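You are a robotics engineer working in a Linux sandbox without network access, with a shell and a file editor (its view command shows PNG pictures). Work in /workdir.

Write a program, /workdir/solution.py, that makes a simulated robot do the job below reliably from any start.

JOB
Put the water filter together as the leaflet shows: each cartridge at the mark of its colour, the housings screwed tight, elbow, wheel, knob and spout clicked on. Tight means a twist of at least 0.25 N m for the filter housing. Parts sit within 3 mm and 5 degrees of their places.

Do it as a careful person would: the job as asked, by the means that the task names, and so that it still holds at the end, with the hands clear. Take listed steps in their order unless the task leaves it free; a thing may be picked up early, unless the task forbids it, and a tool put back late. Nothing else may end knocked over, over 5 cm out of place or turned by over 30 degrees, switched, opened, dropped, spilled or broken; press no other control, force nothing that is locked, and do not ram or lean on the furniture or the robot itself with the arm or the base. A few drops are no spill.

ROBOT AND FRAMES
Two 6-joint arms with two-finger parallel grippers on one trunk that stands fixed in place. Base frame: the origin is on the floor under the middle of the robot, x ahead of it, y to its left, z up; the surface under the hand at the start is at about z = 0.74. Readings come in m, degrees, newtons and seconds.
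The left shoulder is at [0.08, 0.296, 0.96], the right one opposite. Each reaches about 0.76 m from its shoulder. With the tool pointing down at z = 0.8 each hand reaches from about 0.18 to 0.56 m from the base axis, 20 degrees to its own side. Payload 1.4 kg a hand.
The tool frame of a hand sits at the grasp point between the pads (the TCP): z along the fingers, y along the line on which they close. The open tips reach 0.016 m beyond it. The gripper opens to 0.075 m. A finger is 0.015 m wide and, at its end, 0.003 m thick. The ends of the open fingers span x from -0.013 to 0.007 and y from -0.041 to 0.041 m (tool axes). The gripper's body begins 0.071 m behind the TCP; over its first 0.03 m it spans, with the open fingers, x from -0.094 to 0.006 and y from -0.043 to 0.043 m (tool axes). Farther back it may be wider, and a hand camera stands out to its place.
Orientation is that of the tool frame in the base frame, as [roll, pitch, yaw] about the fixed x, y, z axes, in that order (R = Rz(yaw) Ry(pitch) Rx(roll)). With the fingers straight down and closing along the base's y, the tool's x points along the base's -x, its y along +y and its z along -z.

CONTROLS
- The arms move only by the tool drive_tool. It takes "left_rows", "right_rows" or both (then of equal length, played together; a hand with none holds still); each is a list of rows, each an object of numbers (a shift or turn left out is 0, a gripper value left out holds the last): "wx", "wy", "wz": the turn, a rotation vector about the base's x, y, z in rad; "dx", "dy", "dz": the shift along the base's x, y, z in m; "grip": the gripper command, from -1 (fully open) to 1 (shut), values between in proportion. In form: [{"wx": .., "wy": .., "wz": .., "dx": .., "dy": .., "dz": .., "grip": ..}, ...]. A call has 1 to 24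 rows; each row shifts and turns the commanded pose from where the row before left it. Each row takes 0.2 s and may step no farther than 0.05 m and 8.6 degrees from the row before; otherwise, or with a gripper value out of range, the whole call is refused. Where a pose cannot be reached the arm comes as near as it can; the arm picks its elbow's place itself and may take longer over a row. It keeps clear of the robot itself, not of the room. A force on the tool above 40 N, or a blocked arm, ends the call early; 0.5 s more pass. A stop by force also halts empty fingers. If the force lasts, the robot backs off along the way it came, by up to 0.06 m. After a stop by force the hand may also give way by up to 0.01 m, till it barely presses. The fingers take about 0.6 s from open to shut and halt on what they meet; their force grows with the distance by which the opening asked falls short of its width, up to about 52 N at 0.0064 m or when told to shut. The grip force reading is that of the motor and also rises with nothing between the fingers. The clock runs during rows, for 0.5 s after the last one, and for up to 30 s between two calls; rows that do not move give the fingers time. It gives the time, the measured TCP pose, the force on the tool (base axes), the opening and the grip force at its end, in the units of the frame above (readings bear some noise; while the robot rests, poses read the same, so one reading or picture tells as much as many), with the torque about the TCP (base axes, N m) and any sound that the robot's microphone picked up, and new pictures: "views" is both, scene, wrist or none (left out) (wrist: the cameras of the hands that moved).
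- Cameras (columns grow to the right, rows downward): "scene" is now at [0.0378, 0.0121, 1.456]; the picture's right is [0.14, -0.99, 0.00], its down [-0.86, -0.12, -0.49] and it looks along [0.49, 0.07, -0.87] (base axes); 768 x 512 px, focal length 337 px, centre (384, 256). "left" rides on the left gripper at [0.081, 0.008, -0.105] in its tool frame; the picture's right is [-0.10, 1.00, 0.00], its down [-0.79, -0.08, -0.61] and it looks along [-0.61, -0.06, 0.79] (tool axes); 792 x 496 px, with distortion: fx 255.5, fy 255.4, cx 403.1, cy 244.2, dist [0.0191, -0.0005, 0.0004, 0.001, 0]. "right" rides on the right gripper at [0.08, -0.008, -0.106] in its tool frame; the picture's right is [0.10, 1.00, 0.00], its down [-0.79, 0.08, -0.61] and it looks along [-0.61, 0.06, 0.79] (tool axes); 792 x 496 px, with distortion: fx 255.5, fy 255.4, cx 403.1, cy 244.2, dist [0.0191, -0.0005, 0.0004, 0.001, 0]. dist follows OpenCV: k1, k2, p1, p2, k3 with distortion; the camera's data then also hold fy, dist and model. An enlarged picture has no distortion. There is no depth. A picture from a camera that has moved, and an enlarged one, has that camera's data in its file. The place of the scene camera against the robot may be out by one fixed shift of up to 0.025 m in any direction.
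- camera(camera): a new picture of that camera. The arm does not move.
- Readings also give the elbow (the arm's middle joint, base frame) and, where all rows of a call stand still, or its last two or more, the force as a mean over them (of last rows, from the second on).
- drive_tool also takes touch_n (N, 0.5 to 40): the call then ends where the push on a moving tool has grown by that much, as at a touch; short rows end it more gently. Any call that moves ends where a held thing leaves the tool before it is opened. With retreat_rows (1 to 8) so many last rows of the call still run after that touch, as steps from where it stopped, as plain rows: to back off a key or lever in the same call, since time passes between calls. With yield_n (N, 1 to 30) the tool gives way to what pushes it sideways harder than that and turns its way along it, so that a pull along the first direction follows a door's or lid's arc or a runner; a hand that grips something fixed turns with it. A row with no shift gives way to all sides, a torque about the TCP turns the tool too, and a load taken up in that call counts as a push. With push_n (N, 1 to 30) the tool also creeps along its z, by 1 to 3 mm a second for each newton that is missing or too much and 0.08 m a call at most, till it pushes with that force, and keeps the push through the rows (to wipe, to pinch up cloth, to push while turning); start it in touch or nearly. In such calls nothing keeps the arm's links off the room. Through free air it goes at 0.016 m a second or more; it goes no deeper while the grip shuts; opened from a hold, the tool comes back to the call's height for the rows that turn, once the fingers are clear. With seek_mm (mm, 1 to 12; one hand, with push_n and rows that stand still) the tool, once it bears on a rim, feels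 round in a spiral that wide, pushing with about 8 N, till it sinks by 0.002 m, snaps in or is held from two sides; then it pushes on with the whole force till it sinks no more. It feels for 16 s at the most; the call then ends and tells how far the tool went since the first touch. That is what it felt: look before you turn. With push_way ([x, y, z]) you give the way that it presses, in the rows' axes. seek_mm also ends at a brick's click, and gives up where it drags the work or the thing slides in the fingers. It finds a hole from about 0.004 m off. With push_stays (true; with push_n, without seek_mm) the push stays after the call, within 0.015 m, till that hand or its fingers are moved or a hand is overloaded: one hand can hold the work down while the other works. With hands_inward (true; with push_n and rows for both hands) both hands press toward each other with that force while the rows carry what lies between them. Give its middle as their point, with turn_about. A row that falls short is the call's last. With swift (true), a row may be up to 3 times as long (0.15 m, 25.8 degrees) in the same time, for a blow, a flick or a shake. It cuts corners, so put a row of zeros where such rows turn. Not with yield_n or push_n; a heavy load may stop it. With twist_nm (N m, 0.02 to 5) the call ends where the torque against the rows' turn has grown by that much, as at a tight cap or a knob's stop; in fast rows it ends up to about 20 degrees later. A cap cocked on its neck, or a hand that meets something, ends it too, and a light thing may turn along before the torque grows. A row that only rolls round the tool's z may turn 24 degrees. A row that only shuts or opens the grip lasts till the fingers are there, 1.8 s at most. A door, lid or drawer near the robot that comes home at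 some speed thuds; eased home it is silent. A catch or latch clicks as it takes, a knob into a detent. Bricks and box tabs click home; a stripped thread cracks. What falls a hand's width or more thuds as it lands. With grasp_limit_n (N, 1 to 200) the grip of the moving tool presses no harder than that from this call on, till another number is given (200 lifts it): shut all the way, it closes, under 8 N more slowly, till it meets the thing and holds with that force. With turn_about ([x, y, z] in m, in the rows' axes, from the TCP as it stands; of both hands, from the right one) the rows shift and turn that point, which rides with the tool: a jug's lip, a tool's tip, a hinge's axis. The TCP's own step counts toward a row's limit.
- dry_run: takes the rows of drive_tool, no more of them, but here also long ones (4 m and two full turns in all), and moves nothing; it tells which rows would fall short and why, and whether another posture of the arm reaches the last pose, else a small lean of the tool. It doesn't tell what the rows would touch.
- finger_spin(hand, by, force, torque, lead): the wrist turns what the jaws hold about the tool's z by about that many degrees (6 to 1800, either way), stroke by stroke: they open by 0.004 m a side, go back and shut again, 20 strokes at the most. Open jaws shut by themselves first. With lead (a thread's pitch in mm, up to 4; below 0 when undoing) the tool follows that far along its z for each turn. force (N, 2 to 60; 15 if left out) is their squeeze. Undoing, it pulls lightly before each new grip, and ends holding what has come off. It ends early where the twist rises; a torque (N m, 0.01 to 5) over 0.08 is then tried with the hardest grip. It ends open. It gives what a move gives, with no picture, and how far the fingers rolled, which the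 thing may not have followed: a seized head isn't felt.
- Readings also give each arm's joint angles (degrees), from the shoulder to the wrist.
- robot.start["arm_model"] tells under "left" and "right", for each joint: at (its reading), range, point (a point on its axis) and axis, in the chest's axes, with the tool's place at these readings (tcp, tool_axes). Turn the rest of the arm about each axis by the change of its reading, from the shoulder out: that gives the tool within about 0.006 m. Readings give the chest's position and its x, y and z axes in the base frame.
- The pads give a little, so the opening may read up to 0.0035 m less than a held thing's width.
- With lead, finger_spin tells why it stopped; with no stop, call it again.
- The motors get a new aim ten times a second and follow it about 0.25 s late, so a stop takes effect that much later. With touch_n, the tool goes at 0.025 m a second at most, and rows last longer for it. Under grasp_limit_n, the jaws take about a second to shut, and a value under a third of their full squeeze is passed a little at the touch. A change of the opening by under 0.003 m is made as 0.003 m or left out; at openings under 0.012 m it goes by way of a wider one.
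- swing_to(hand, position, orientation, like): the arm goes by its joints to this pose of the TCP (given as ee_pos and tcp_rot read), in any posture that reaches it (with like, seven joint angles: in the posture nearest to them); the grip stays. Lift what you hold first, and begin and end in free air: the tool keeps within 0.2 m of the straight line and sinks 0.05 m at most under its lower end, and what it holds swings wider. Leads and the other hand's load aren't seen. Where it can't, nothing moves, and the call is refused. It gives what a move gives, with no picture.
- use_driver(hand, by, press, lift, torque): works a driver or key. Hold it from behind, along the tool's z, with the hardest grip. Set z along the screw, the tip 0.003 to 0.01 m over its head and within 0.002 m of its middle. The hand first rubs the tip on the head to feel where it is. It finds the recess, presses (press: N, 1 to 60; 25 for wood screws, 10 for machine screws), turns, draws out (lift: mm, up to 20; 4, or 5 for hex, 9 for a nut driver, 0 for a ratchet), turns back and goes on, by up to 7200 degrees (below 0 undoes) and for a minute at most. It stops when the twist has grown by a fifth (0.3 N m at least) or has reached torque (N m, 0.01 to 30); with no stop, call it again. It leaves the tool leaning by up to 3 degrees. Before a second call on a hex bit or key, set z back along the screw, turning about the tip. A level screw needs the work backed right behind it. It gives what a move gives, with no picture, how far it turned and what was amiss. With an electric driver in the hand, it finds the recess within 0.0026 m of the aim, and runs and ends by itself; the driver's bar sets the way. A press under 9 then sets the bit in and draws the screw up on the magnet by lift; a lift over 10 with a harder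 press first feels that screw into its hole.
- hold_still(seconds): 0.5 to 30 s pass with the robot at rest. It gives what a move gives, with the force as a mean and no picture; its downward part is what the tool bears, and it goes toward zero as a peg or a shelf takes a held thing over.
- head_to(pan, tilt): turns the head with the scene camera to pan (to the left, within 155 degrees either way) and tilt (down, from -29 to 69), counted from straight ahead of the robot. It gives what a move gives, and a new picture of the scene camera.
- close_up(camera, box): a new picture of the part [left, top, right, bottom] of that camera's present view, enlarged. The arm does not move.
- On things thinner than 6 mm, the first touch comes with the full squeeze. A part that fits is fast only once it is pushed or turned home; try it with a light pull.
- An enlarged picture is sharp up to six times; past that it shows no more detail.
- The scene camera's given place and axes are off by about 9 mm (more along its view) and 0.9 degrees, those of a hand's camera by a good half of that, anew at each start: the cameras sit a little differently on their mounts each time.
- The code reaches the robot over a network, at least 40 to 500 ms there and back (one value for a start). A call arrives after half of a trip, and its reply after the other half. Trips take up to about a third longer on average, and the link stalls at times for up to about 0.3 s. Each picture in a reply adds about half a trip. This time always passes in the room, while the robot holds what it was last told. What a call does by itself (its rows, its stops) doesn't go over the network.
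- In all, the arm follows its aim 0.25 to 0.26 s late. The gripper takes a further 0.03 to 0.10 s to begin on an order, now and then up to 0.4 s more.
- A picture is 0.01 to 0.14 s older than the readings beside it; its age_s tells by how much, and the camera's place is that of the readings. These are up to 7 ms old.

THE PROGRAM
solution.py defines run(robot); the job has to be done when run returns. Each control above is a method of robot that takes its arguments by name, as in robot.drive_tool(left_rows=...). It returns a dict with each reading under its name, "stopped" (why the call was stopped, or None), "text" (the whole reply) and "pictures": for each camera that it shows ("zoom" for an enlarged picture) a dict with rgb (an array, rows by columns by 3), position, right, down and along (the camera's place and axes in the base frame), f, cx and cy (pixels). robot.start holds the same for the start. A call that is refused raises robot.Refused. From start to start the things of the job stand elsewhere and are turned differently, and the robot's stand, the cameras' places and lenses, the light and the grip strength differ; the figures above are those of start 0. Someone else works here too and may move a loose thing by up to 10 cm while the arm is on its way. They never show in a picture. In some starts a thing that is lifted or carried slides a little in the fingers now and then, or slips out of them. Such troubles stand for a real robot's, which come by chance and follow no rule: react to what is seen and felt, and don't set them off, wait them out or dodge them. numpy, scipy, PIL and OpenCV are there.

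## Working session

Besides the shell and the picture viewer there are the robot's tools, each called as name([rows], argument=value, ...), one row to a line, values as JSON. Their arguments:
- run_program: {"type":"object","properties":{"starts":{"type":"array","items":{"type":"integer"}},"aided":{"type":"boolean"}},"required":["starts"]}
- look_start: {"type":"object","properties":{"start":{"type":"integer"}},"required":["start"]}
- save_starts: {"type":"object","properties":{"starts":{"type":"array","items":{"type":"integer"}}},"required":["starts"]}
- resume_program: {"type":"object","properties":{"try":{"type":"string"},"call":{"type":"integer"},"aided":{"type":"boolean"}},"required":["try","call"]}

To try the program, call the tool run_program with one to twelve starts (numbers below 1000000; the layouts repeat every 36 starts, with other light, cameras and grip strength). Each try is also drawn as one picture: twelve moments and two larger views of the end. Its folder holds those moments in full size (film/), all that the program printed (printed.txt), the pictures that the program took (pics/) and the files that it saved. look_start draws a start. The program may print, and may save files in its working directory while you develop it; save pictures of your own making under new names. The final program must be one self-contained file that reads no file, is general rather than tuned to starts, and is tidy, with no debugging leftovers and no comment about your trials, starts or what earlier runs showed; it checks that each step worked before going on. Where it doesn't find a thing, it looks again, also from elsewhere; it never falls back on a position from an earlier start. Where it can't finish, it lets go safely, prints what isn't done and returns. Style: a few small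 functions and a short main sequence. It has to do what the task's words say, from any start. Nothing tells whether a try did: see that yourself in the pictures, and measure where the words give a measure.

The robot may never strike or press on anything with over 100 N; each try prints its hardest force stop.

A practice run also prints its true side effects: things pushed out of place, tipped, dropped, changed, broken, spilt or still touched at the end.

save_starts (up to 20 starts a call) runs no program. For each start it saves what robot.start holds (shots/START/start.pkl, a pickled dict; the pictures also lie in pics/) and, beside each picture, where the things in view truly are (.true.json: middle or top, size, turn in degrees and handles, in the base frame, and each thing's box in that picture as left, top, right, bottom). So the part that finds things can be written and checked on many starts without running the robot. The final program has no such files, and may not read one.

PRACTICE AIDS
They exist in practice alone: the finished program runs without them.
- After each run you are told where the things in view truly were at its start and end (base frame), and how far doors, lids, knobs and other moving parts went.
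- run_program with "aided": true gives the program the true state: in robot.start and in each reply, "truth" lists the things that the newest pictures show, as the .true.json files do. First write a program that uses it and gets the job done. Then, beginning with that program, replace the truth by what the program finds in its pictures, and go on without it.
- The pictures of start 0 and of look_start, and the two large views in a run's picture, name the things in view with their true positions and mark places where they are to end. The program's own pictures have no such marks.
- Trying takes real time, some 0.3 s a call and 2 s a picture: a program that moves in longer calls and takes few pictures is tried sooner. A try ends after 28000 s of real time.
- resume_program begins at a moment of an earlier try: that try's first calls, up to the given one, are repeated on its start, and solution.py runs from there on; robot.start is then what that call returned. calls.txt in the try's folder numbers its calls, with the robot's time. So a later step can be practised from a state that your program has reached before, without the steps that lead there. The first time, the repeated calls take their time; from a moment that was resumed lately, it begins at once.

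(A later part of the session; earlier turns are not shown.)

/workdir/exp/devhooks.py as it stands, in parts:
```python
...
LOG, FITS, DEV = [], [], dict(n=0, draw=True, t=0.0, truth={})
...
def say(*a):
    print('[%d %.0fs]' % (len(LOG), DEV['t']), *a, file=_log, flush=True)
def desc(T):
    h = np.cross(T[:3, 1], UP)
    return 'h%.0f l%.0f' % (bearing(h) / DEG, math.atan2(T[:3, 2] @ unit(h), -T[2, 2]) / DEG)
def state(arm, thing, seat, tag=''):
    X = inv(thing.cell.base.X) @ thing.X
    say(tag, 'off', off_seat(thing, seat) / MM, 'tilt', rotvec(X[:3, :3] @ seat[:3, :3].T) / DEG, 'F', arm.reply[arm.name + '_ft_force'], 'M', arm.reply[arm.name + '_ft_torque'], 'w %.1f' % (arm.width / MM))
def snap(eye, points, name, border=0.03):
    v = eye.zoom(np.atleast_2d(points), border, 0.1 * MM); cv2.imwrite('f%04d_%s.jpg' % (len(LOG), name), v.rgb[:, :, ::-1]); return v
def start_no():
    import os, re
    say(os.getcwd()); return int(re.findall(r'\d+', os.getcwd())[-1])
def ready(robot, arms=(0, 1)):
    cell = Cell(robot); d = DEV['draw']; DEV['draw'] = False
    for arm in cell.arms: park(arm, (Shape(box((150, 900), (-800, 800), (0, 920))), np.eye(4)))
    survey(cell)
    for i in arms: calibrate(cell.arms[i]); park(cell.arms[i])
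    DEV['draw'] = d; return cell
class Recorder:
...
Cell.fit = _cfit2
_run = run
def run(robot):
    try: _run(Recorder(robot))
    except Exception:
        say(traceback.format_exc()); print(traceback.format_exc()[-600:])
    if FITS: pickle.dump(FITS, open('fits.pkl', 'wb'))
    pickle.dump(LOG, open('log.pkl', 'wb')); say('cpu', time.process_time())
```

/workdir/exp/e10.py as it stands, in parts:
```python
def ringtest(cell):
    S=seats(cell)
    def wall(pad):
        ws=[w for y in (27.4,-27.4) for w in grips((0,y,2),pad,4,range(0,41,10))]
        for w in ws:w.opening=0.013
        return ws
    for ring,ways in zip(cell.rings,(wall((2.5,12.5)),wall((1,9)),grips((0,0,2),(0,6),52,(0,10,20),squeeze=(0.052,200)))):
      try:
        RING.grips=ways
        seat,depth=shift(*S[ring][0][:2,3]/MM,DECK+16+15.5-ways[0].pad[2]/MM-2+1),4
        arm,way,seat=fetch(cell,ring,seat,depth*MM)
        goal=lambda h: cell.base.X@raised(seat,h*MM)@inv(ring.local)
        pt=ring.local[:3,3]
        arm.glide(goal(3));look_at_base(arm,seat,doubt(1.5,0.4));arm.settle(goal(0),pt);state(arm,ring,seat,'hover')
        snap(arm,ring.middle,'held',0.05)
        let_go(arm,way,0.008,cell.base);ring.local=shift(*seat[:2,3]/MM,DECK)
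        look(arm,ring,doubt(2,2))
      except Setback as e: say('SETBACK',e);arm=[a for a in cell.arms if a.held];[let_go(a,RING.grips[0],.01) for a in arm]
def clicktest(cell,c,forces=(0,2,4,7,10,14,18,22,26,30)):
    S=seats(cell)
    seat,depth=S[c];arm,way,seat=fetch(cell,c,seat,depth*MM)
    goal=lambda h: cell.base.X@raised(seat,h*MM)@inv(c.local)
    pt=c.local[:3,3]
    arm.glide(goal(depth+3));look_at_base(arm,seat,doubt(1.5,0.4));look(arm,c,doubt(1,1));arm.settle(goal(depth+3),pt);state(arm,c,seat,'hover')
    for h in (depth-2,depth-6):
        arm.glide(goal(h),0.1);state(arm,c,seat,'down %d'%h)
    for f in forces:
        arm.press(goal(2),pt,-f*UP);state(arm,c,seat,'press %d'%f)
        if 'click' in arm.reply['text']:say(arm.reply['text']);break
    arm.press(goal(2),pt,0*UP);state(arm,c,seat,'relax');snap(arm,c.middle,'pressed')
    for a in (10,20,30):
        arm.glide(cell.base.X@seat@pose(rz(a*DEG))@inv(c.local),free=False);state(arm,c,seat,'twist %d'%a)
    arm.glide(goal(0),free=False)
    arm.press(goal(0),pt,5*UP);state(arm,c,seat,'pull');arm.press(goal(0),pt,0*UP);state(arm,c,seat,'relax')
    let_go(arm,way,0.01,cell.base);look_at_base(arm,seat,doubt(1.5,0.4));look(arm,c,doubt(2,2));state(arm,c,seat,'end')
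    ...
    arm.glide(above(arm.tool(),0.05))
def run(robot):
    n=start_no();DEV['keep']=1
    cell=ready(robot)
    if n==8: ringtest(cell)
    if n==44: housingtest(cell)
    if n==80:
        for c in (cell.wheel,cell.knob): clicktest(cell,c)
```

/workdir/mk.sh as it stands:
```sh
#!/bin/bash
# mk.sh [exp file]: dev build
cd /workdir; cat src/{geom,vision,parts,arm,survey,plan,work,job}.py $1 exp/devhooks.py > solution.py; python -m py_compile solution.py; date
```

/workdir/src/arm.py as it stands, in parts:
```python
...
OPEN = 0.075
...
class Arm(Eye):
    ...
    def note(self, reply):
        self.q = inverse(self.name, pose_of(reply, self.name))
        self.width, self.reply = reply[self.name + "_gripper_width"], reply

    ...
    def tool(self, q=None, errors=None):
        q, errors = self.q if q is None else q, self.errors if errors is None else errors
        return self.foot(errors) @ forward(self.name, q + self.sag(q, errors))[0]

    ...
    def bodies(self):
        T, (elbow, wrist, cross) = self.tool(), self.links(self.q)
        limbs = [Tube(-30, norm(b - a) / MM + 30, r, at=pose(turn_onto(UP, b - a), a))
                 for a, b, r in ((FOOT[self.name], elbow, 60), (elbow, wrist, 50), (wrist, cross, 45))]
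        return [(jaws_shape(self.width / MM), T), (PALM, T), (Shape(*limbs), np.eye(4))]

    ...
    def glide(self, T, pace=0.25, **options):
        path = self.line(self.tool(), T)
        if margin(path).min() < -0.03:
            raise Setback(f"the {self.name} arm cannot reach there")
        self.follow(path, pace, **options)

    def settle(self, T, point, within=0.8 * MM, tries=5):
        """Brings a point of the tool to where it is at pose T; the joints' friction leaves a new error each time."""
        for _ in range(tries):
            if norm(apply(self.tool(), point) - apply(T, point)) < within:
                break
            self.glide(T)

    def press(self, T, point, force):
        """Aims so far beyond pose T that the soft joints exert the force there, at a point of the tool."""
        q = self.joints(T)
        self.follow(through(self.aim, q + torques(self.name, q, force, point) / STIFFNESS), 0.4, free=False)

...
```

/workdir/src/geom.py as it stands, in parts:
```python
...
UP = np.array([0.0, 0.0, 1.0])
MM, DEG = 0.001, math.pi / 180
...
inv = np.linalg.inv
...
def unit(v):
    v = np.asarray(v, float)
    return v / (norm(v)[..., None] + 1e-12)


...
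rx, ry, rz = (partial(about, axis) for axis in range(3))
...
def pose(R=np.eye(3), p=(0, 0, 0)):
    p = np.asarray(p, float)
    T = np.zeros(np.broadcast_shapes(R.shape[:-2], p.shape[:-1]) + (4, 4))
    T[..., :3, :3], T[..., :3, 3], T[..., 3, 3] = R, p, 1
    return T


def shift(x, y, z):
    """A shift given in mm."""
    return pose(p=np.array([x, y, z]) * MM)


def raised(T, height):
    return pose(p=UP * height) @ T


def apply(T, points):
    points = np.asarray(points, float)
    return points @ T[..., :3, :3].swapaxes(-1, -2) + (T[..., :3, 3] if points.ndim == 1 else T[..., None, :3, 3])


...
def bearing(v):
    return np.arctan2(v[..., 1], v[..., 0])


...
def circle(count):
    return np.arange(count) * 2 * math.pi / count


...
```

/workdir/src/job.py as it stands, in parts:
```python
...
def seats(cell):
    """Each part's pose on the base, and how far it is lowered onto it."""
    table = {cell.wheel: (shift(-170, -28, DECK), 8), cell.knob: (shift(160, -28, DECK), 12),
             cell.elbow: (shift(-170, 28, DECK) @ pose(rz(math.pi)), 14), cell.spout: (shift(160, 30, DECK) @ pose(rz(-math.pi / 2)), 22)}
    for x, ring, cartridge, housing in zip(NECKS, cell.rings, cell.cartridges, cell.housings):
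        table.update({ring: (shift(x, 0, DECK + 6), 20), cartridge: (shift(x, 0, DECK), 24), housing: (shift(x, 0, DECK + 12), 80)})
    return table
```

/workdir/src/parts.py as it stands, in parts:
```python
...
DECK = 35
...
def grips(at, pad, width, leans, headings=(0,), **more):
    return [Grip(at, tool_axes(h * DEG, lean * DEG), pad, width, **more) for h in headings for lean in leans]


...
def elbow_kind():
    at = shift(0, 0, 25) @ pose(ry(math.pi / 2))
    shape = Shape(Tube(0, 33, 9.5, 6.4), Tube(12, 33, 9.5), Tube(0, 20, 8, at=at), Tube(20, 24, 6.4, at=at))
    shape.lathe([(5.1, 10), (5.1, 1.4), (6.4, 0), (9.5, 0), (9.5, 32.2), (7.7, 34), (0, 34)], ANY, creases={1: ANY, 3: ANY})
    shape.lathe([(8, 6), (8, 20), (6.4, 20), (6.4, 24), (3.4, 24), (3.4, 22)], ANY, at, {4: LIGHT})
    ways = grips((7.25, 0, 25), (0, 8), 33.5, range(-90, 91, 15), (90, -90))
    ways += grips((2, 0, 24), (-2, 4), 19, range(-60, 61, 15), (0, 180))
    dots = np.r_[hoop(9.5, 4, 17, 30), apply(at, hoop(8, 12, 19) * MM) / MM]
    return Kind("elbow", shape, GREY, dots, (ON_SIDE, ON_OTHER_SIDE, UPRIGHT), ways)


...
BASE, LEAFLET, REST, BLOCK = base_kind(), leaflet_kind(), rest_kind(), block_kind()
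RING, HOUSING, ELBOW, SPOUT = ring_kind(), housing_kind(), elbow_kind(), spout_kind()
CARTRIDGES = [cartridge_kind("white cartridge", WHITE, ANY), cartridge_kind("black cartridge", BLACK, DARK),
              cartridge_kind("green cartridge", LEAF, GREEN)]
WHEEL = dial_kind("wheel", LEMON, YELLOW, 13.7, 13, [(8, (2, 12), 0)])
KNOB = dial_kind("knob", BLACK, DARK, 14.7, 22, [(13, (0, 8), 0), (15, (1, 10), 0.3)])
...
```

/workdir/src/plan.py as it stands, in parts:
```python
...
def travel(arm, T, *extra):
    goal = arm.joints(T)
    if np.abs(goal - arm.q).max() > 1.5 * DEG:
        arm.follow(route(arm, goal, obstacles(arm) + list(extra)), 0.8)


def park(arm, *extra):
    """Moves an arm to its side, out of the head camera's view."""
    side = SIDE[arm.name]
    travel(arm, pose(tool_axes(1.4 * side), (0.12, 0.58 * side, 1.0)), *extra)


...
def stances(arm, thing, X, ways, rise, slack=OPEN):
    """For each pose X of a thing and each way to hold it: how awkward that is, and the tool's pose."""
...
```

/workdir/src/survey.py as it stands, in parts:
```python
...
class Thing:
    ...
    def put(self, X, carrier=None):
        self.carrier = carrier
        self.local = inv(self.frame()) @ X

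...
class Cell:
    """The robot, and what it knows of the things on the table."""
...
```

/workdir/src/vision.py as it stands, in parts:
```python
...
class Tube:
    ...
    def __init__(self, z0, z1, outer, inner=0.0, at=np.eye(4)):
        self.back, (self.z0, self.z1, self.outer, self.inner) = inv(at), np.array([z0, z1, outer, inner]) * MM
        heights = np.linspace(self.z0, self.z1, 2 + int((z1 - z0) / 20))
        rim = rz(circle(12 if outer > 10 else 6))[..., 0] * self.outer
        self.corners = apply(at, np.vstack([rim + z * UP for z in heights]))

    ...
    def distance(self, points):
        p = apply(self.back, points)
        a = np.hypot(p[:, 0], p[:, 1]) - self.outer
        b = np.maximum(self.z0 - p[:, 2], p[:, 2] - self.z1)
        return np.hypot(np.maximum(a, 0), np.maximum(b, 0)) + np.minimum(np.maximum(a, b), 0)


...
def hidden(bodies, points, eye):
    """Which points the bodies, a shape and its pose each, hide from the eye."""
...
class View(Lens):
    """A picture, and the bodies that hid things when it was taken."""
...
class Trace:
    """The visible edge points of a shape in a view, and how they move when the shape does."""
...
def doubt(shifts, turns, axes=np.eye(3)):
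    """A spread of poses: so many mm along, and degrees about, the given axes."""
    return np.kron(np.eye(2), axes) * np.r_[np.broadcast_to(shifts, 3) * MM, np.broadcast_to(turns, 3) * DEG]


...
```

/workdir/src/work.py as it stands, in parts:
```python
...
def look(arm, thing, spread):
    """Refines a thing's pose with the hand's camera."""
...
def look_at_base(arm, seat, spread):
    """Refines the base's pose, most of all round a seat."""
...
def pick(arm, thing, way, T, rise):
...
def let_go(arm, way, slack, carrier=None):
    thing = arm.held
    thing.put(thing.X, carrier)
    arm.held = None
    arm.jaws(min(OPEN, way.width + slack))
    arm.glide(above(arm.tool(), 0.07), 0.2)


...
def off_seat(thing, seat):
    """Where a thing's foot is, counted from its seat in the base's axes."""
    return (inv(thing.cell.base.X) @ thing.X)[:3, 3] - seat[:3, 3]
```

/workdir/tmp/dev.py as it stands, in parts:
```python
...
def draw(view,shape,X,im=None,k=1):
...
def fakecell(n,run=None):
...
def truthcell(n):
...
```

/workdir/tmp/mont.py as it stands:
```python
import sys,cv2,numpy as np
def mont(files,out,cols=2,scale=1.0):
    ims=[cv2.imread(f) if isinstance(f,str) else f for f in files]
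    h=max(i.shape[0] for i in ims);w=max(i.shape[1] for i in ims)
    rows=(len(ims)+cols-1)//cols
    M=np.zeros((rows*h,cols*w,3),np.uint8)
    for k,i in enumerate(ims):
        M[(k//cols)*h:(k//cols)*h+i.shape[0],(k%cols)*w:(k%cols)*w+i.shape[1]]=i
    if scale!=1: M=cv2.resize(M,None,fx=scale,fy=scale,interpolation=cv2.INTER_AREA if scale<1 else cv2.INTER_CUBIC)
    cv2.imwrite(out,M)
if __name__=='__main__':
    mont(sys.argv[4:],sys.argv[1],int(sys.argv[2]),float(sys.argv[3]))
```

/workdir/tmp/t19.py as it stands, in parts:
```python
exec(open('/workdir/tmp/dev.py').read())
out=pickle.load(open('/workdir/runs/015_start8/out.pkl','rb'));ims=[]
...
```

View /workdir/tmp/m.png

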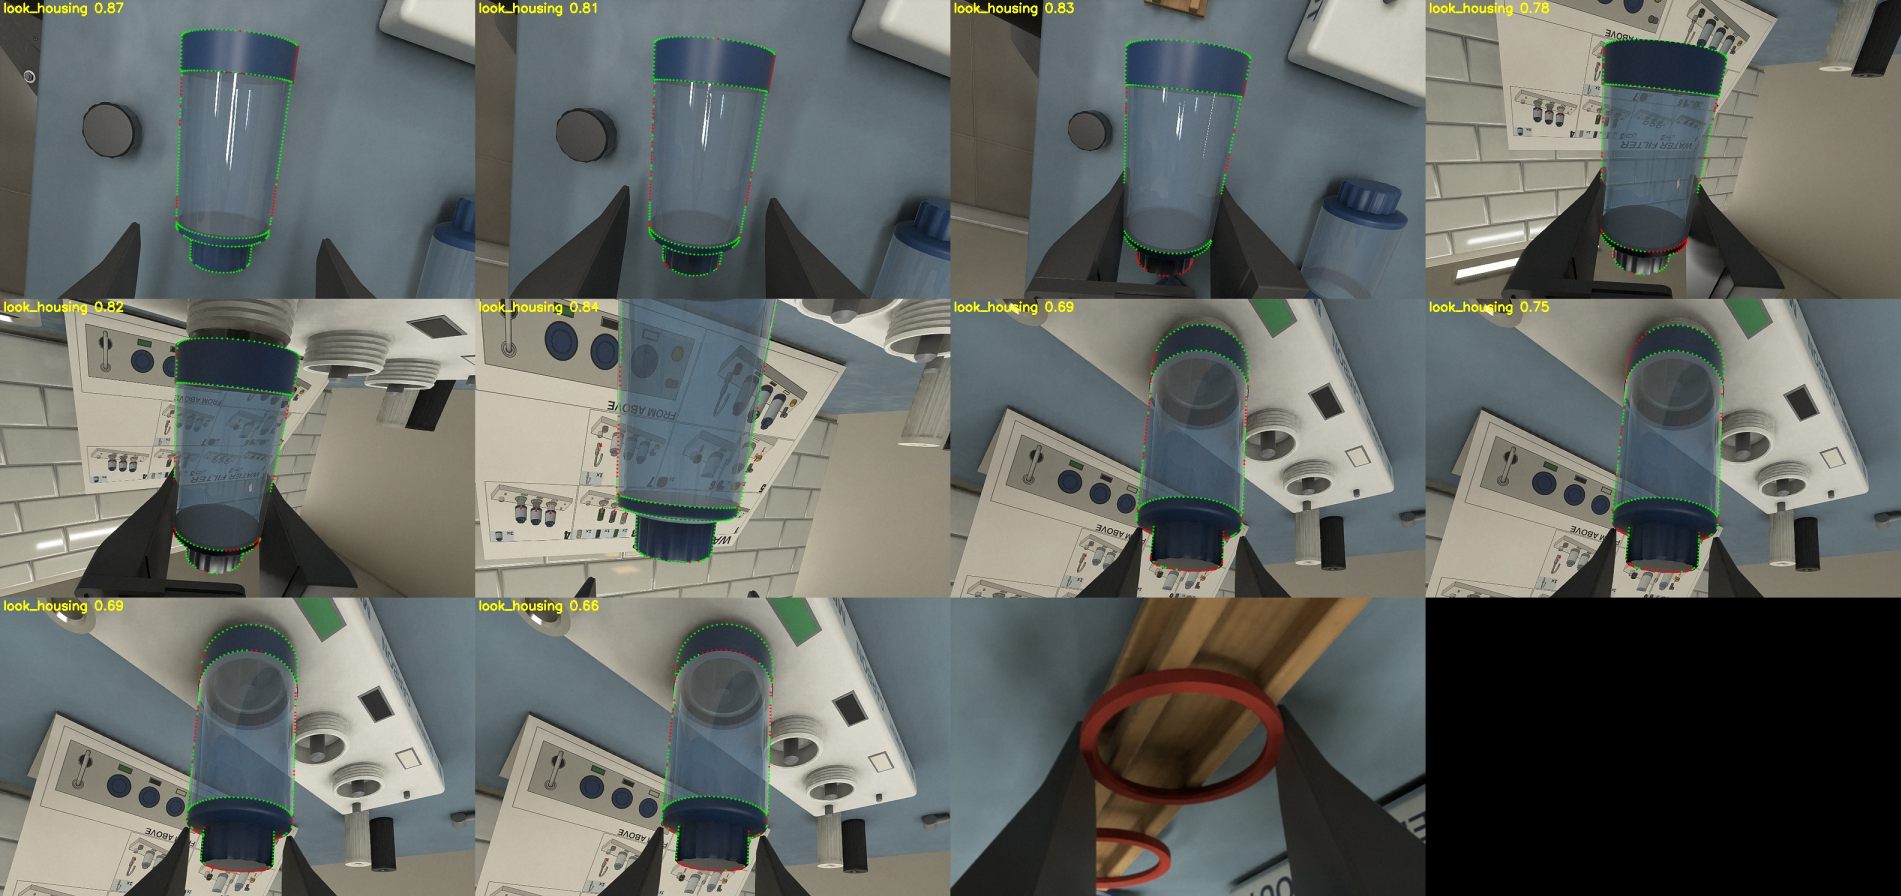

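```bash
cd /workdir && grep -v -e sight -e find runs/018_start44/log.txt | sed 's/  */ /g' | cut -c1-150 | grep -A14 'stroke 11' | grep -v fit; python - <<'E'
import pickle
L=pickle.load(open('/workdir/runs/018_start44/log.pkl','rb'))
print(L[246][2]['text'][:900])
E
```

```text
[222 447s] stroke 11 36.0
[223 450s] h 15 [-0.15 1.34 1.42] [0.41 0.03 1.43] [-0.2, 0.3, 5.2] [-0.15, -0.1, 0.04]
[224 453s] h -15 [0.26 0.67 1.32] [ 0.29 -0.25 0.93] [-2.0, -0.2, 3.6] [-0.07, -0.15, 0.03]
[225 456s] h -45 [0.76 0.15 1.35] [ 0.12 -0.66 0.96] [-1.2, -1.5, 2.7] [-0.19, -0.09, 0.03]
[230 462s] after off [-0.42 0.16 3.31] tilt [-0.21 -0.28 0. ] F [0.7, 1.3, 0.1] M [0.02, -0.04, -0.05] w 52.4
[233 470s] stroke 12 36.0
[234 473s] h 15 [-1.05 0.64 1.45] [0.07 0.24 1.43] [-0.6, -0.5, 5.4] [-0.07, -0.16, 0.06]
[235 476s] h -15 [-0.48 0.4 1.23] [0.1 0.25 2.01] [-2.0, -2.4, 4.3] [-0.08, -0.12, 0.25]
[236 480s] h -45 [2.93 1.92 1.56] [-0.37 0.19 3.72] [0.9, -1.7, 1.6] [-0.07, 0.0, 0.72]
[241 485s] after off [-0.44 0.14 2.78] tilt [-0.21 -0.22 0. ] F [-0.6, -0.4, 0.5] M [-0.02, 0.0, -0.02] w 52.4
[244 494s] stroke 13 36.4
time_s: 502.7
left_ee_pos: [0.1333, 0.5795, 1.0004]
left_tcp_rot: [178.9, -0.1, -100.1]
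left_ft_force: [-0.1, 0.0, -0.4]
left_ft_torque: [0.02, 0.01, -0.01]
left_gripper_width: 0.0751
left_gripper_force: 0.1
left_joint angles: [-75.3, 13.7, 0.0, 84.5, 81.9, 91.1, 4.6]
left_elbow: [0.0811, 0.3799, 1.216]
right_ee_pos: [0.473, 0.0555, 0.9199]
right_tcp_rot: [173.0, 47.4, -176.5]
right_ft_force: [0.9, 0.3, -0.9]
right_ft_torque: [0.02, -0.08, -0.01]
right_gripper_width: 0.0
right_gripper_force: 39.5
right_joint angles: [45.6, 33.6, 0.0, 84.3, 19.2, 113.5, 29.6]
right_elbow: [0.1758, -0.181, 1.1799]
right joints allow a turn about the tool's z of: [90.0, -150.0]
chest position: [0.0, 0.0001, 0.9601]
chest axes: [[1.0, 0.0, 0.0], [0.0, 1.0, 0.0], [0.0, 0.0, 1.0]]
head pan, tilt: [-0.1, 53.1]
stopped in row 6 (right hand): the held thing left the tool; the commanded pose is now the measured on
```

```bash
cd /workdir
python - <<'E'
s=open('src/vision.py').read()
s=s.replace("        a = np.hypot(p[:, 0], p[:, 1]) - self.outer\n","        r = np.hypot(p[:, 0], p[:, 1])\n        a = np.maximum(r - self.outer, (self.inner or -1) - r)\n")
open('src/vision.py','w').write(s)
E
cat > tmp/t20.py <<'E'
exec(open('/workdir/tmp/dev.py').read())
def desc(T):
    h = np.cross(T[:3, 1], UP)
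    return 'h%.0f l%.0f' % (bearing(h) / DEG, math.atan2(T[:3, 2] @ unit(h), -T[2, 2]) / DEG)
for n in map(int,sys.argv[1:]):
    cell=truthcell(n);S=seats(cell)
    for th in cell.housings: th.put(cell.base.X@S[th][0]@shift(0,0,-8),cell.base)
    for th in cell.rings+cell.cartridges: th.local=None
    for th in (cell.elbow,cell.spout):
      for arm in cell.arms:
        W=th.kind.grips
        for tag,X,rise,sl in (('now',th.X,0.05,OPEN),('seat',cell.base.X@S[th][0],S[th][1]*MM+0.012,0.007)):
            c,T=stances(arm,th,X[None],W,rise,sl)
            ok=np.flatnonzero(c[0]<np.inf)
            if len(ok):print(n,th.kind.name,arm.name,tag,'; '.join('%d[%s]%s %.1f'%(i,desc(W[i].T),desc(T[0,i]),c[0,i]) for i in ok[np.argsort(c[0,ok])][:7]))
E
python tmp/t20.py 8 0 3
```

```text
8 elbow left seat 19[h-90 l0]h-1 l0 0.8; 29[h0 l-15]h89 l-15 1.0; 28[h0 l-30]h89 l-30 1.1; 27[h0 l-45]h89 l-45 1.7; 20[h-90 l15]h-1 l15 1.7; 42[h180 l45]h-91 l45 1.8; 21[h-90 l30]h-1 l30 2.6
8 spout right now 22[h75 l60]h-48 l59 2.7
8 spout right seat 67[h-120 l75]h59 l75 1.7; 71[h-105 l75]h74 l75 1.9; 75[h-90 l75]h89 l75 2.3; 78[h-75 l60]h104 l60 3.1; 63[h-135 l75]h44 l75 3.9
0 elbow left now 23[h-90 l60]h93 l-30 3.7
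0 elbow left seat 21[h-90 l30]h-12 l30 2.8; 22[h-90 l45]h-12 l45 3.2; 23[h-90 l60]h-12 l60 3.5
0 spout left now 18[h60 l60]h-19 l58 1.1; 22[h75 l60]h-4 l59 2.5
0 spout left seat 63[h-135 l75]h33 l75 4.6
0 spout right now 18[h60 l60]h-19 l58 1.0; 22[h75 l60]h-4 l59 1.6; 9[h30 l45]h-49 l42 5.5
0 spout right seat 67[h-120 l75]h48 l75 1.6; 71[h-105 l75]h63 l75 1.7; 75[h-90 l75]h78 l75 2.4; 78[h-75 l60]h93 l60 2.9; 63[h-135 l75]h33 l75 3.7
3 elbow left now 10[h90 l60]h80 l-30 3.7
3 elbow left seat 27[h0 l-45]h90 l-45 1.4; 28[h0 l-30]h90 l-30 1.5; 42[h180 l45]h-90 l45 1.5; 43[h180 l60]h-90 l60 1.6; 29[h0 l-15]h90 l-15 2.7; 21[h-90 l30]h0 l30 2.8; 22[h-90 l45]h0 l45 3.3
3 elbow right seat 23[h-90 l60]h0 l60 4.1
3 spout right now 14[h45 l60]h-20 l57 0.5; 18[h60 l60]h-5 l58 0.7; 10[h30 l60]h-35 l57 1.2; 22[h75 l60]h10 l59 1.5; 9[h30 l45]h-35 l42 4.6; 5[h15 l45]h-50 l41 4.6; 1[h0 l45]h-65 l41 4.8
3 spout right seat 67[h-120 l75]h60 l75 2.0; 71[h-105 l75]h75 l75 3.0; 63[h-135 l75]h45 l75 4.0
```

```bash
cd /workdir && python - <<'E'
s=open('exp/e10.py').read()
s=s[:s.index('def run(')]
s=s.replace("if 'click' in arm.reply['text']:say(arm.reply['text']);break","if arm.reply.get('heard'):break")
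s=s.replace("(wall((2.5,12.5)),wall((1,9)),grips((0,0,2),(0,6),52,(0,10,20),squeeze=(0.052,200)))","(wall((2.5,12.5)),wall((1,9)),wall((2.5,11)))")
s+='''
def spouttest(cell):
    c=cell.spout;arm=cell.arms[1];cost,T=stances(arm,c,c.X[None],SPOUT.grips,0.05);i=cost[0].argmin();way=SPOUT.grips[i]
    pick(arm,c,way,T[0,i],0.06)
    snap(cell.head,apply(c.X,c.kind.corners),'headspout',0.01)
    Xs=cell.base.X@shift(160,30,DECK+5)@pose(rz(circle(24)));cost,T=stances(arm,c,Xs,[way],0.04);j=cost[:,0].argmin();seat=inv(cell.base.X)@Xs[j];seat[2,3]=DECK*MM
    say('neck at',circle(24)[j]/DEG,cost[j])
    goal=lambda h: cell.base.X@raised(seat,h*MM)@inv(c.local)
    travel(arm,goal(45));look_at_base(arm,seat,doubt(3,0.7));look(arm,c,doubt(1.5,2));pt=c.local[:3,3]
    arm.glide(goal(26));look_at_base(arm,seat,doubt(1.5,0.4));look(arm,c,doubt(1,1));arm.settle(goal(26),pt);state(arm,c,seat,'hover')
    for h in range(20,-20,-5):
        arm.glide(goal(h),0.1,free=False);state(arm,c,seat,'down %d'%h)
        z=off_seat(c,seat)[2]/MM
        if z>h+6:break
    for f in (2,5,8,12,16,20,24,28):
        arm.press(goal(z),pt,-f*UP);state(arm,c,seat,'press %d'%f)
        if arm.reply.get('heard'):break
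    arm.press(goal(z),pt,0*UP);state(arm,c,seat,'relax');z=off_seat(c,seat)[2]/MM;snap(arm,c.X[:3,3]+UP*.03,'pressed')
    for a in (10,20,30):
        arm.glide(cell.base.X@raised(seat,z*MM)@pose(rz(a*DEG))@inv(c.local),free=False);state(arm,c,seat,'twist %d'%a)
    arm.press(arm.tool(),pt,0*UP)
    let_go(arm,way,0.01,cell.base);look_at_base(arm,seat,doubt(1.5,0.4));look(arm,c,doubt(2,3));state(arm,c,seat,'end')
    park(arm);snap(cell.head,apply(c.X,c.kind.corners),'headspout',0.01)
def run(robot):
    n=start_no();DEV['keep']=1
    cell=ready(robot)
    if n==8: ringtest(cell)
    if n==3: spouttest(cell)
    if n==0: clicktest(cell,cell.elbow)
'''
open('exp/e11.py','w').write(s)
E
./mk.sh exp/e11.py
```

```text
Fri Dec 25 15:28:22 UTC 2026
```

run_program(starts=[8,3,0])

```text
start 8: the program ran to its end; ended at 123 s after 65 calls; force stops 0; side effects: none; picture: runs/019_start8/film.png
truly, at the start (base frame, m): filter base middle [0.454, 0.112, 0.769], turned -91.0 degrees; sealing ring middle [0.288, 0.146, 0.756], turned -87.0 degrees; sediment cartridge middle [0.528, 0.389, 0.785], turned 20.0 degrees; sealing ring middle [0.293, 0.056, 0.756], turned -87.0 degrees; carbon cartridge middle [0.51, 0.452, 0.785], turned -101.0 degrees; sealing ring middle [0.299, -0.034, 0.756], turned -87.0 degrees; mineral cartridge middle [0.337, 0.492, 0.785], turned -54.0 degrees; filter housing middle [0.33, -0.175, 0.768], turned -80.0 degrees; filter housing middle [0.343, -0.363, 0.768], turned -125.0 degrees; filter housing middle [0.503, -0.213, 0.768], turned 103.0 degrees; inlet elbow middle [0.4, 0.496, 0.749], turned -6.0 degrees; month wheel middle [0.304, 0.308, 0.746], turned -1.0 degrees; flow knob middle [0.26, -0.175,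 0.751], turned 91.0 degrees; swan neck spout middle [0.626, -0.181, 0.829], turned -33.0 degrees; seal rest middle [0.293, 0.056, 0.747], turned -87.0 degrees; spout block middle [0.649, -0.146, 0.757], turned -123.0 degrees
truly, at the end (base frame, m): filter base middle [0.454, 0.112, 0.769], turned -91.0 degrees; sealing ring middle [0.288, 0.146, 0.756], turned -87.0 degrees; sediment cartridge middle [0.528, 0.389, 0.785], turned 20.0 degrees; sealing ring middle [0.293, 0.056, 0.756], turned -87.0 degrees; carbon cartridge middle [0.51, 0.452, 0.785], turned -101.0 degrees; sealing ring middle [0.299, -0.034, 0.756], turned -87.0 degrees; mineral cartridge middle [0.337, 0.492, 0.785], turned -54.0 degrees; filter housing middle [0.33, -0.175, 0.768], turned -80.0 degrees; filter housing middle [0.343, -0.363, 0.768], turned -125.0 degrees; filter housing middle [0.503, -0.213, 0.768], turned 103.0 degrees; inlet elbow middle [0.4, 0.496, 0.749], turned -6.0 degrees; month wheel middle [0.304, 0.308, 0.746], turned -1.0 degrees; flow knob middle [0.26, -0.175, 0.751], turned 91.0 degrees; swan neck spout middle [0.626, -0.181, 0.829], turned -33.0 degrees

start 3: the program ran to its end; ended at 119 s after 66 calls; force stops 0; side effects: none; picture: runs/019_start3/film.png
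truly, at the start (base frame, m): filter base middle [0.534, -0.054, 0.769], turned -90.0 degrees; sealing ring middle [0.321, 0.057, 0.756], turned -102.0 degrees; sediment cartridge middle [0.398, 0.162, 0.785], turned -159.0 degrees; sealing ring middle [0.303, -0.031, 0.756], turned -102.0 degrees; carbon cartridge middle [0.658, 0.319, 0.785], turned 18.0 degrees; sealing ring middle [0.285, -0.119, 0.756], turned -102.0 degrees; mineral cartridge middle [0.434, 0.369, 0.785], turned 78.0 degrees; filter housing middle [0.475, -0.373, 0.768], turned 94.0 degrees; filter housing middle [0.256, -0.481, 0.768], turned 69.0 degrees; filter housing middle [0.5, -0.515, 0.768], turned -9.0 degrees; inlet elbow middle [0.435, 0.301, 0.749], turned 80.0 degrees; month wheel middle [0.381, 0.269, 0.746], turned -148.0 degrees; flow knob middle [0.314, -0.235, 0.751], turned -50.0 degrees; swan neck spout middle [0.617, -0.413, 0.829], turned 25.0 degrees; seal rest middle [0.303, -0.031, 0.747], turned -102.0 degrees; spout block middle [0.599, -0.374, 0.757], turned -65.0 degrees
truly, at the end (base frame, m): filter base middle [0.534, -0.054, 0.769], turned -90.0 degrees; sealing ring middle [0.321, 0.057, 0.756], turned -102.0 degrees; sediment cartridge middle [0.398, 0.162, 0.785], turned -159.0 degrees; sealing ring middle [0.303, -0.031, 0.756], turned -102.0 degrees; carbon cartridge middle [0.658, 0.319, 0.785], turned 18.0 degrees; sealing ring middle [0.285, -0.119, 0.756], turned -102.0 degrees; mineral cartridge middle [0.434, 0.369, 0.785], turned 78.0 degrees; filter housing middle [0.475, -0.373, 0.768], turned 94.0 degrees; filter housing middle [0.256, -0.481, 0.768], turned 69.0 degrees; filter housing middle [0.5, -0.515, 0.768], turned -9.0 degrees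; inlet elbow middle [0.435, 0.301, 0.749], turned 80.0 degrees; month wheel middle [0.381, 0.269, 0.746], turned -148.0 degrees; flow knob middle [0.314, -0.235, 0.751], turned -50.0 degrees; swan neck spout middle [0.617, -0.413, 0.829], turned 25.0 degrees; spout block middle [0.599, -0.374, 0.757], turned -65.0 degrees; water filter leaflet middle [0.751, -0.024, 0.873], turned -86.0 degrees
y", line 1508, in run
    try: _run(Recorder(robot))
         ~~~~^^^^^^^^^^^^^^^^^
  File "solution.py", line 1430, in run
    if n==3: spouttest(cell)
             ~~~~~~~~~^^^^^^
  File "solution.py", line 1406, in spouttest
    pick(arm,c,way,T[0,i],0.06)
    ~~~~^^^^^^^^^^^^^^^^^^^^^^^
  File "solution.py", line 1234, in pick
    look(arm, thing, doubt((5, 5, 1.2), (0.7, 0.7, 5)))
    ~~~~^^^^^^^^^^^^^^^^^^^^^^^^^^^^^^^^^^^^^^^^^^^^^^^
  File "solution.py", line 1216, in look
    raise Setback(f"the {thing.kind.name} is not where it was")
<run_path>.Setback: the spout is not where it was

start 0: the program ran to its end; ended at 128 s after 67 calls; force stops 0; side effects: none; picture: runs/019_start0/film.png
truly, at the start (base frame, m): filter base middle [0.539, 0.164, 0.769], turned -102.0 degrees; sealing ring middle [0.361, 0.284, 0.756], turned -88.0 degrees; sediment cartridge middle [0.681, 0.314, 0.785], turned 174.0 degrees; sealing ring middle [0.363, 0.194, 0.756], turned -88.0 degrees; carbon cartridge middle [0.542, 0.433, 0.785], turned 151.0 degrees; sealing ring middle [0.366, 0.104, 0.756], turned -88.0 degrees; mineral cartridge middle [0.384, 0.499, 0.785], turned 166.0 degrees; filter housing middle [0.453, -0.138, 0.768], turned -99.0 degrees; filter housing middle [0.311, -0.211, 0.768], turned -63.0 degrees; filter housing middle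 [0.504, -0.37, 0.768], turned -15.0 degrees; inlet elbow middle [0.411, 0.426, 0.749], turned 93.0 degrees; month wheel middle [0.277, 0.304, 0.746], turned 21.0 degrees; flow knob middle [0.357, -0.064, 0.751], turned -175.0 degrees; swan neck spout middle [0.587, -0.159, 0.829], turned 11.0 degrees; seal rest middle [0.363, 0.194, 0.747], turned -88.0 degrees; spout block middle [0.579, -0.118, 0.757], turned -79.0 degrees
truly, at the end (base frame, m): filter base middle [0.539, 0.164, 0.769], turned -102.0 degrees; sealing ring middle [0.361, 0.284, 0.756], turned -88.0 degrees; sediment cartridge middle [0.681, 0.314, 0.785], turned 174.0 degrees; sealing ring middle [0.363, 0.194, 0.756], turned -88.0 degrees; carbon cartridge middle [0.542, 0.433, 0.785], turned 151.0 degrees; sealing ring middle [0.366, 0.104, 0.756], turned -88.0 degrees; mineral cartridge middle [0.384, 0.499, 0.785], turned 166.0 degrees; filter housing middle [0.453, -0.138, 0.768], turned -99.0 degrees; filter housing middle [0.311, -0.211, 0.768], turned -63.0 degrees; filter housing middle [0.504, -0.37, 0.768], turned -15.0 degrees; inlet elbow middle [0.411, 0.426, 0.749], turned 93.0 degrees; month wheel middle [0.277, 0.304, 0.746], turned 21.0 degrees; flow knob middle [0.357, -0.064, 0.751], turned -175.0 degrees; swan neck spout middle [0.587, -0.159, 0.829], turned 11.0 degrees
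try: _run(Recorder(robot))
         ~~~~^^^^^^^^^^^^^^^^^
  File "solution.py", line 1431, in run
    if n==0: clicktest(cell,cell.elbow)
             ~~~~~~~~~^^^^^^^^^^^^^^^^^
  File "solution.py", line 1362, in clicktest
    seat,depth=S[c];arm,way,seat=fetch(cell,c,seat,depth*MM)
                                 ~~~~~^^^^^^^^^^^^^^^^^^^^^^
  File "solution.py", line 1273, in fetch
    arm, way, T = plan.take()
                  ~~~~~~~~~^^
  File "solution.py", line 1190, in take
    raise Setback(f"the {self.thing.kind.name} is out of reach")
<run_path>.Setback: the elbow is out of reach
```

```bash
cd /workdir && for s in 3 0; do grep -e find -e look runs/019_start$s/log.txt | sed 's/  */ /g' | cut -c1-90 | tail -9; done; cat > tmp/t21.py <<'E'
exec(open('/workdir/tmp/dev.py').read())
F=pickle.load(open('/workdir/runs/019_start3/fits.pkl','rb'));ims=[]
for name,vs,X,sh in F:
    if 'spout' in name and 'block' not in name: ims.append(draw(View(*vs[0]),SPOUT.shape,X))
F=pickle.load(open('/workdir/runs/019_start0/fits.pkl','rb'))
for name,vs,X,sh in F:
    if 'elbow' in name: ims.append(draw(View(*vs[0]),ELBOW.shape,X));print(X)
mont(ims,'/workdir/tmp/m.png',3,0.85)
cell=truthcell(8)
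ws=[w for y in (27.4,-27.4) for w in grips((0,y,2),(2.5,12.5),4,range(0,41,10))]
for w in ws:w.opening=0.013
r=cell.rings[0];arm=cell.arms[0]
print(stances(arm,r,r.X[None],ws,0.05)[0])
print(stances(arm,r,cell.base.X@shift(-100,0,DECK+18)[None],ws,0.016,0.007)[0])
E
python tmp/t21.py
```

```text
[18 10s] fit find black cartridge share 0.90 n 84 at [664.79 317.89 740.53] step [1.1 2.06
[19 10s] fit find green cartridge share 0.96 n 90 at [441.16 367.58 740.52] step [-0.44 3.
[20 10s] fit find wheel share 0.88 n 51 at [389.31 268. 740.17] step [1.3 6. 0.17] [-0. -0
[21 10s] fit find knob share 0.90 n 60 at [ 324.41 -236.5 740.26] step [ 2.38 -6.52 0.26] 
[22 10s] fit find spout share 0.79 n 114 at [ 611.14 -375.13 743.9 ] step [-0.49 -3.75 0.0
[23 10s] fit find elbow share 0.85 n 80 at [428.31 310.91 748.35] step [1.08 2.58 0.11] [ 
[66 118s] fit look spout share 0.00 n 0 at [ 611.14 -375.13 743.9 ] step [ 0. -0. 0.] [-0.
 look(arm, thing, doubt((5, 5, 1.2), (0.7, 0.7, 5)))
 File "solution.py", line 1216, in look
[15 13s] fit find housing share 0.75 n 265 at [460.48 -83.63 766.71] step [-3.25 -2.33 -1.
[17 13s] fit find housing share 0.83 n 205 at [ 442.63 -359.29 769.58] step [ -1.95 -12.85
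[22 13s] fit find white cartridge share 0.69 n 91 at [678.37 309.76 739.81] step [-3.64 -0
[23 13s] fit find black cartridge share 0.77 n 95 at [538.65 428.02 740.66] step [0.97 4.2
[24 13s] fit find green cartridge share 0.78 n 95 at [381.46 494.16 740.71] step [-0.12 4.
[25 13s] fit find wheel share 0.90 n 59 at [274.35 300.89 740.13] step [0.34 2.87 0.13] [ 
[26 13s] fit find knob share 0.89 n 73 at [354.08 -69.09 740.1 ] step [ 2.08 -1.07 0.1 ] [
[27 13s] fit find spout share 0.70 n 146 at [ 576.35 -122.23 744.59] step [10.22 0.71 0.67
[28 13s] fit find elbow share 0.86 n 83 at [391.03 429.14 748.47] step [1.65 4.17 0.17] [0
[[ 0.02 -0.    1.    0.39]
 [-1.    0.    0.02  0.43]
 [-0.   -1.   -0.    0.75]
 [ 0.    0.    0.    1.  ]]
[[1.24 1.67 1.88 1.97 2.06 1.19 1.04 1.21 1.4  1.62]]
[[inf inf inf inf inf inf inf inf inf inf]]
```

View /workdir/tmp/m.png

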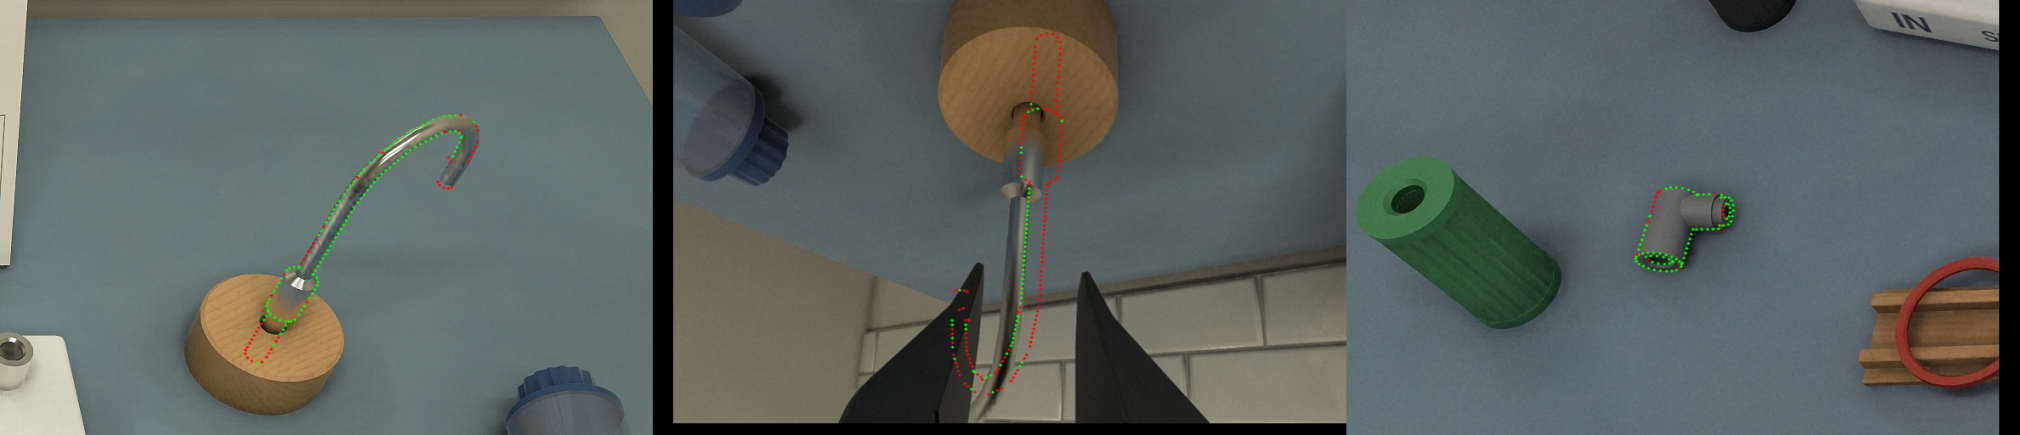

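```bash
cd /workdir && python - <<'E'
s=open('src/vision.py').read()
s=s.replace("circle(12 if outer > 10 else 6)","circle(12 if outer > 5 else 4)")
open('src/vision.py','w').write(s)
s=open('src/parts.py').read()
s=s.replace("grips((7.25, 0, 25), (0, 8), 33.5,","grips((7.25, 0, 25), (1, 10), 33.5,")
open('src/parts.py','w').write(s)
s=open('exp/devhooks.py').read()
s=s.replace("_run = run","""_cinit = Cell.__init__
def _cinit2(self, robot):
    _cinit(self, robot); DEV['cell'] = self
Cell.__init__ = _cinit2
def dumpcell(name='cell.pkl'):
    c = DEV['cell']
    pickle.dump(([(t.kind.name, None if t.local is None else t.X) for t in c.things], [(a.errors, a.q, a.width, a.mount) for a in c.arms], c.outline), open(name, 'wb'))
_run = run""").replace("    if FITS:","    if 'cell' in DEV: dumpcell()\n    if FITS:").replace("    DEV['draw'] = d; return","    dumpcell('ready.pkl'); DEV['draw'] = d; return")
open('exp/devhooks.py','w').write(s)
s=open('tmp/dev.py').read()
s+='''
def loadcell(run,name='cell.pkl'):
    cell=fakecell(int(run.split('start')[1])%36);th,ar,cell.outline=pickle.load(open(f'/workdir/runs/{run}/{name}','rb'))
    for t,(_,X) in zip(cell.things,th): t.local=X
    for a,x in zip(cell.arms,ar): a.errors,a.q,a.width,a.mount=x;a.aim=a.q
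    return cell
def desc(T):
    h = np.cross(T[:3, 1], UP)
    return 'h%.0f l%.0f' % (bearing(h) / DEG, math.atan2(T[:3, 2] @ unit(h), -T[2, 2]) / DEG)
'''
open('tmp/dev.py','w').write(s)
E
cat > tmp/t22.py <<'E'
exec(open('/workdir/tmp/dev.py').read())
F=pickle.load(open('/workdir/runs/019_start3/fits.pkl','rb'));L=pickle.load(open('/workdir/runs/019_start3/log.pkl','rb'))
cell=fakecell(3)
B=[(n,X) for n,vs,X,sh in F if n.startswith('find')]
K={k.name:k for k in (BASE,LEAFLET,REST,BLOCK,RING,HOUSING,*CARTRIDGES,WHEEL,KNOB,ELBOW,SPOUT)}
n,vs,X,sh=F[-1];v=View(*vs[0]);t=Trace(v,SPOUT.shape,X,X[:3,3]);print(len(t.uv),v.eye)
for n,Y in B: print(n,Y[:3,3],hidden([(K[n[5:]].shape,Y)],t.points,v.eye).mean())
r=[l for l in L if l[0]=='drive_tool'][-1][2]
for a in cell.arms:
    a.note(r);print([hidden([b],t.points,v.eye).mean() for b in a.bodies()])
E
python tmp/t22.py
for s in 8 3 0; do python - <<E
exec(open('/workdir/tmp/dev.py').read())
F=pickle.load(open('/workdir/runs/019_start$s/fits.pkl','rb'))
for n,vs,X,sh in F:
    if 'elbow' in n: print('elbow z bearing',bearing(X[:3,2])/DEG,'x bearing',bearing(X[:3,0])/DEG,X[2,:3])
E
done
```

```text
178 [ 0.47 -0.29  0.91]
find base [ 0.55 -0.06  0.76] 0.0
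find leaflet [ 0.67 -0.03  0.74] 0.0
find seal rest [ 0.31 -0.03  0.74] 0.0
find spout block [ 0.61 -0.37  0.74] 0.12359550561797752
find ring [ 0.31 -0.03  0.75] 0.0
find ring [ 0.3  -0.12  0.75] 0.0
find ring [0.33 0.06 0.75] 0.0
find housing [ 0.25 -0.54  0.77] 0.0
find housing [ 0.49 -0.43  0.77] 0.0
find housing [ 0.45 -0.51  0.77] 0.0
find white cartridge [0.41 0.16 0.74] 0.0
find black cartridge [0.66 0.32 0.74] 0.0
find green cartridge [0.44 0.37 0.74] 0.0
find wheel [0.39 0.27 0.74] 0.0
find knob [ 0.32 -0.24  0.74] 0.0
find spout [ 0.61 -0.38  0.74] 0.0
find elbow [0.43 0.31 0.75] 0.0
[np.float64(0.0), np.float64(0.0), np.float64(0.0)]
[np.float64(0.1797752808988764), np.float64(1.0), np.float64(0.0)]
elbow z bearing -93.97524583434871 x bearing 176.02473496992013 [-0. -1. -0.]
elbow z bearing -11.222683286599475 x bearing -101.22269061545065 [-0. -1. -0.]
elbow z bearing 0.9892407886941305 x bearing -89.01120714768821 [-0. -1. -0.]
```

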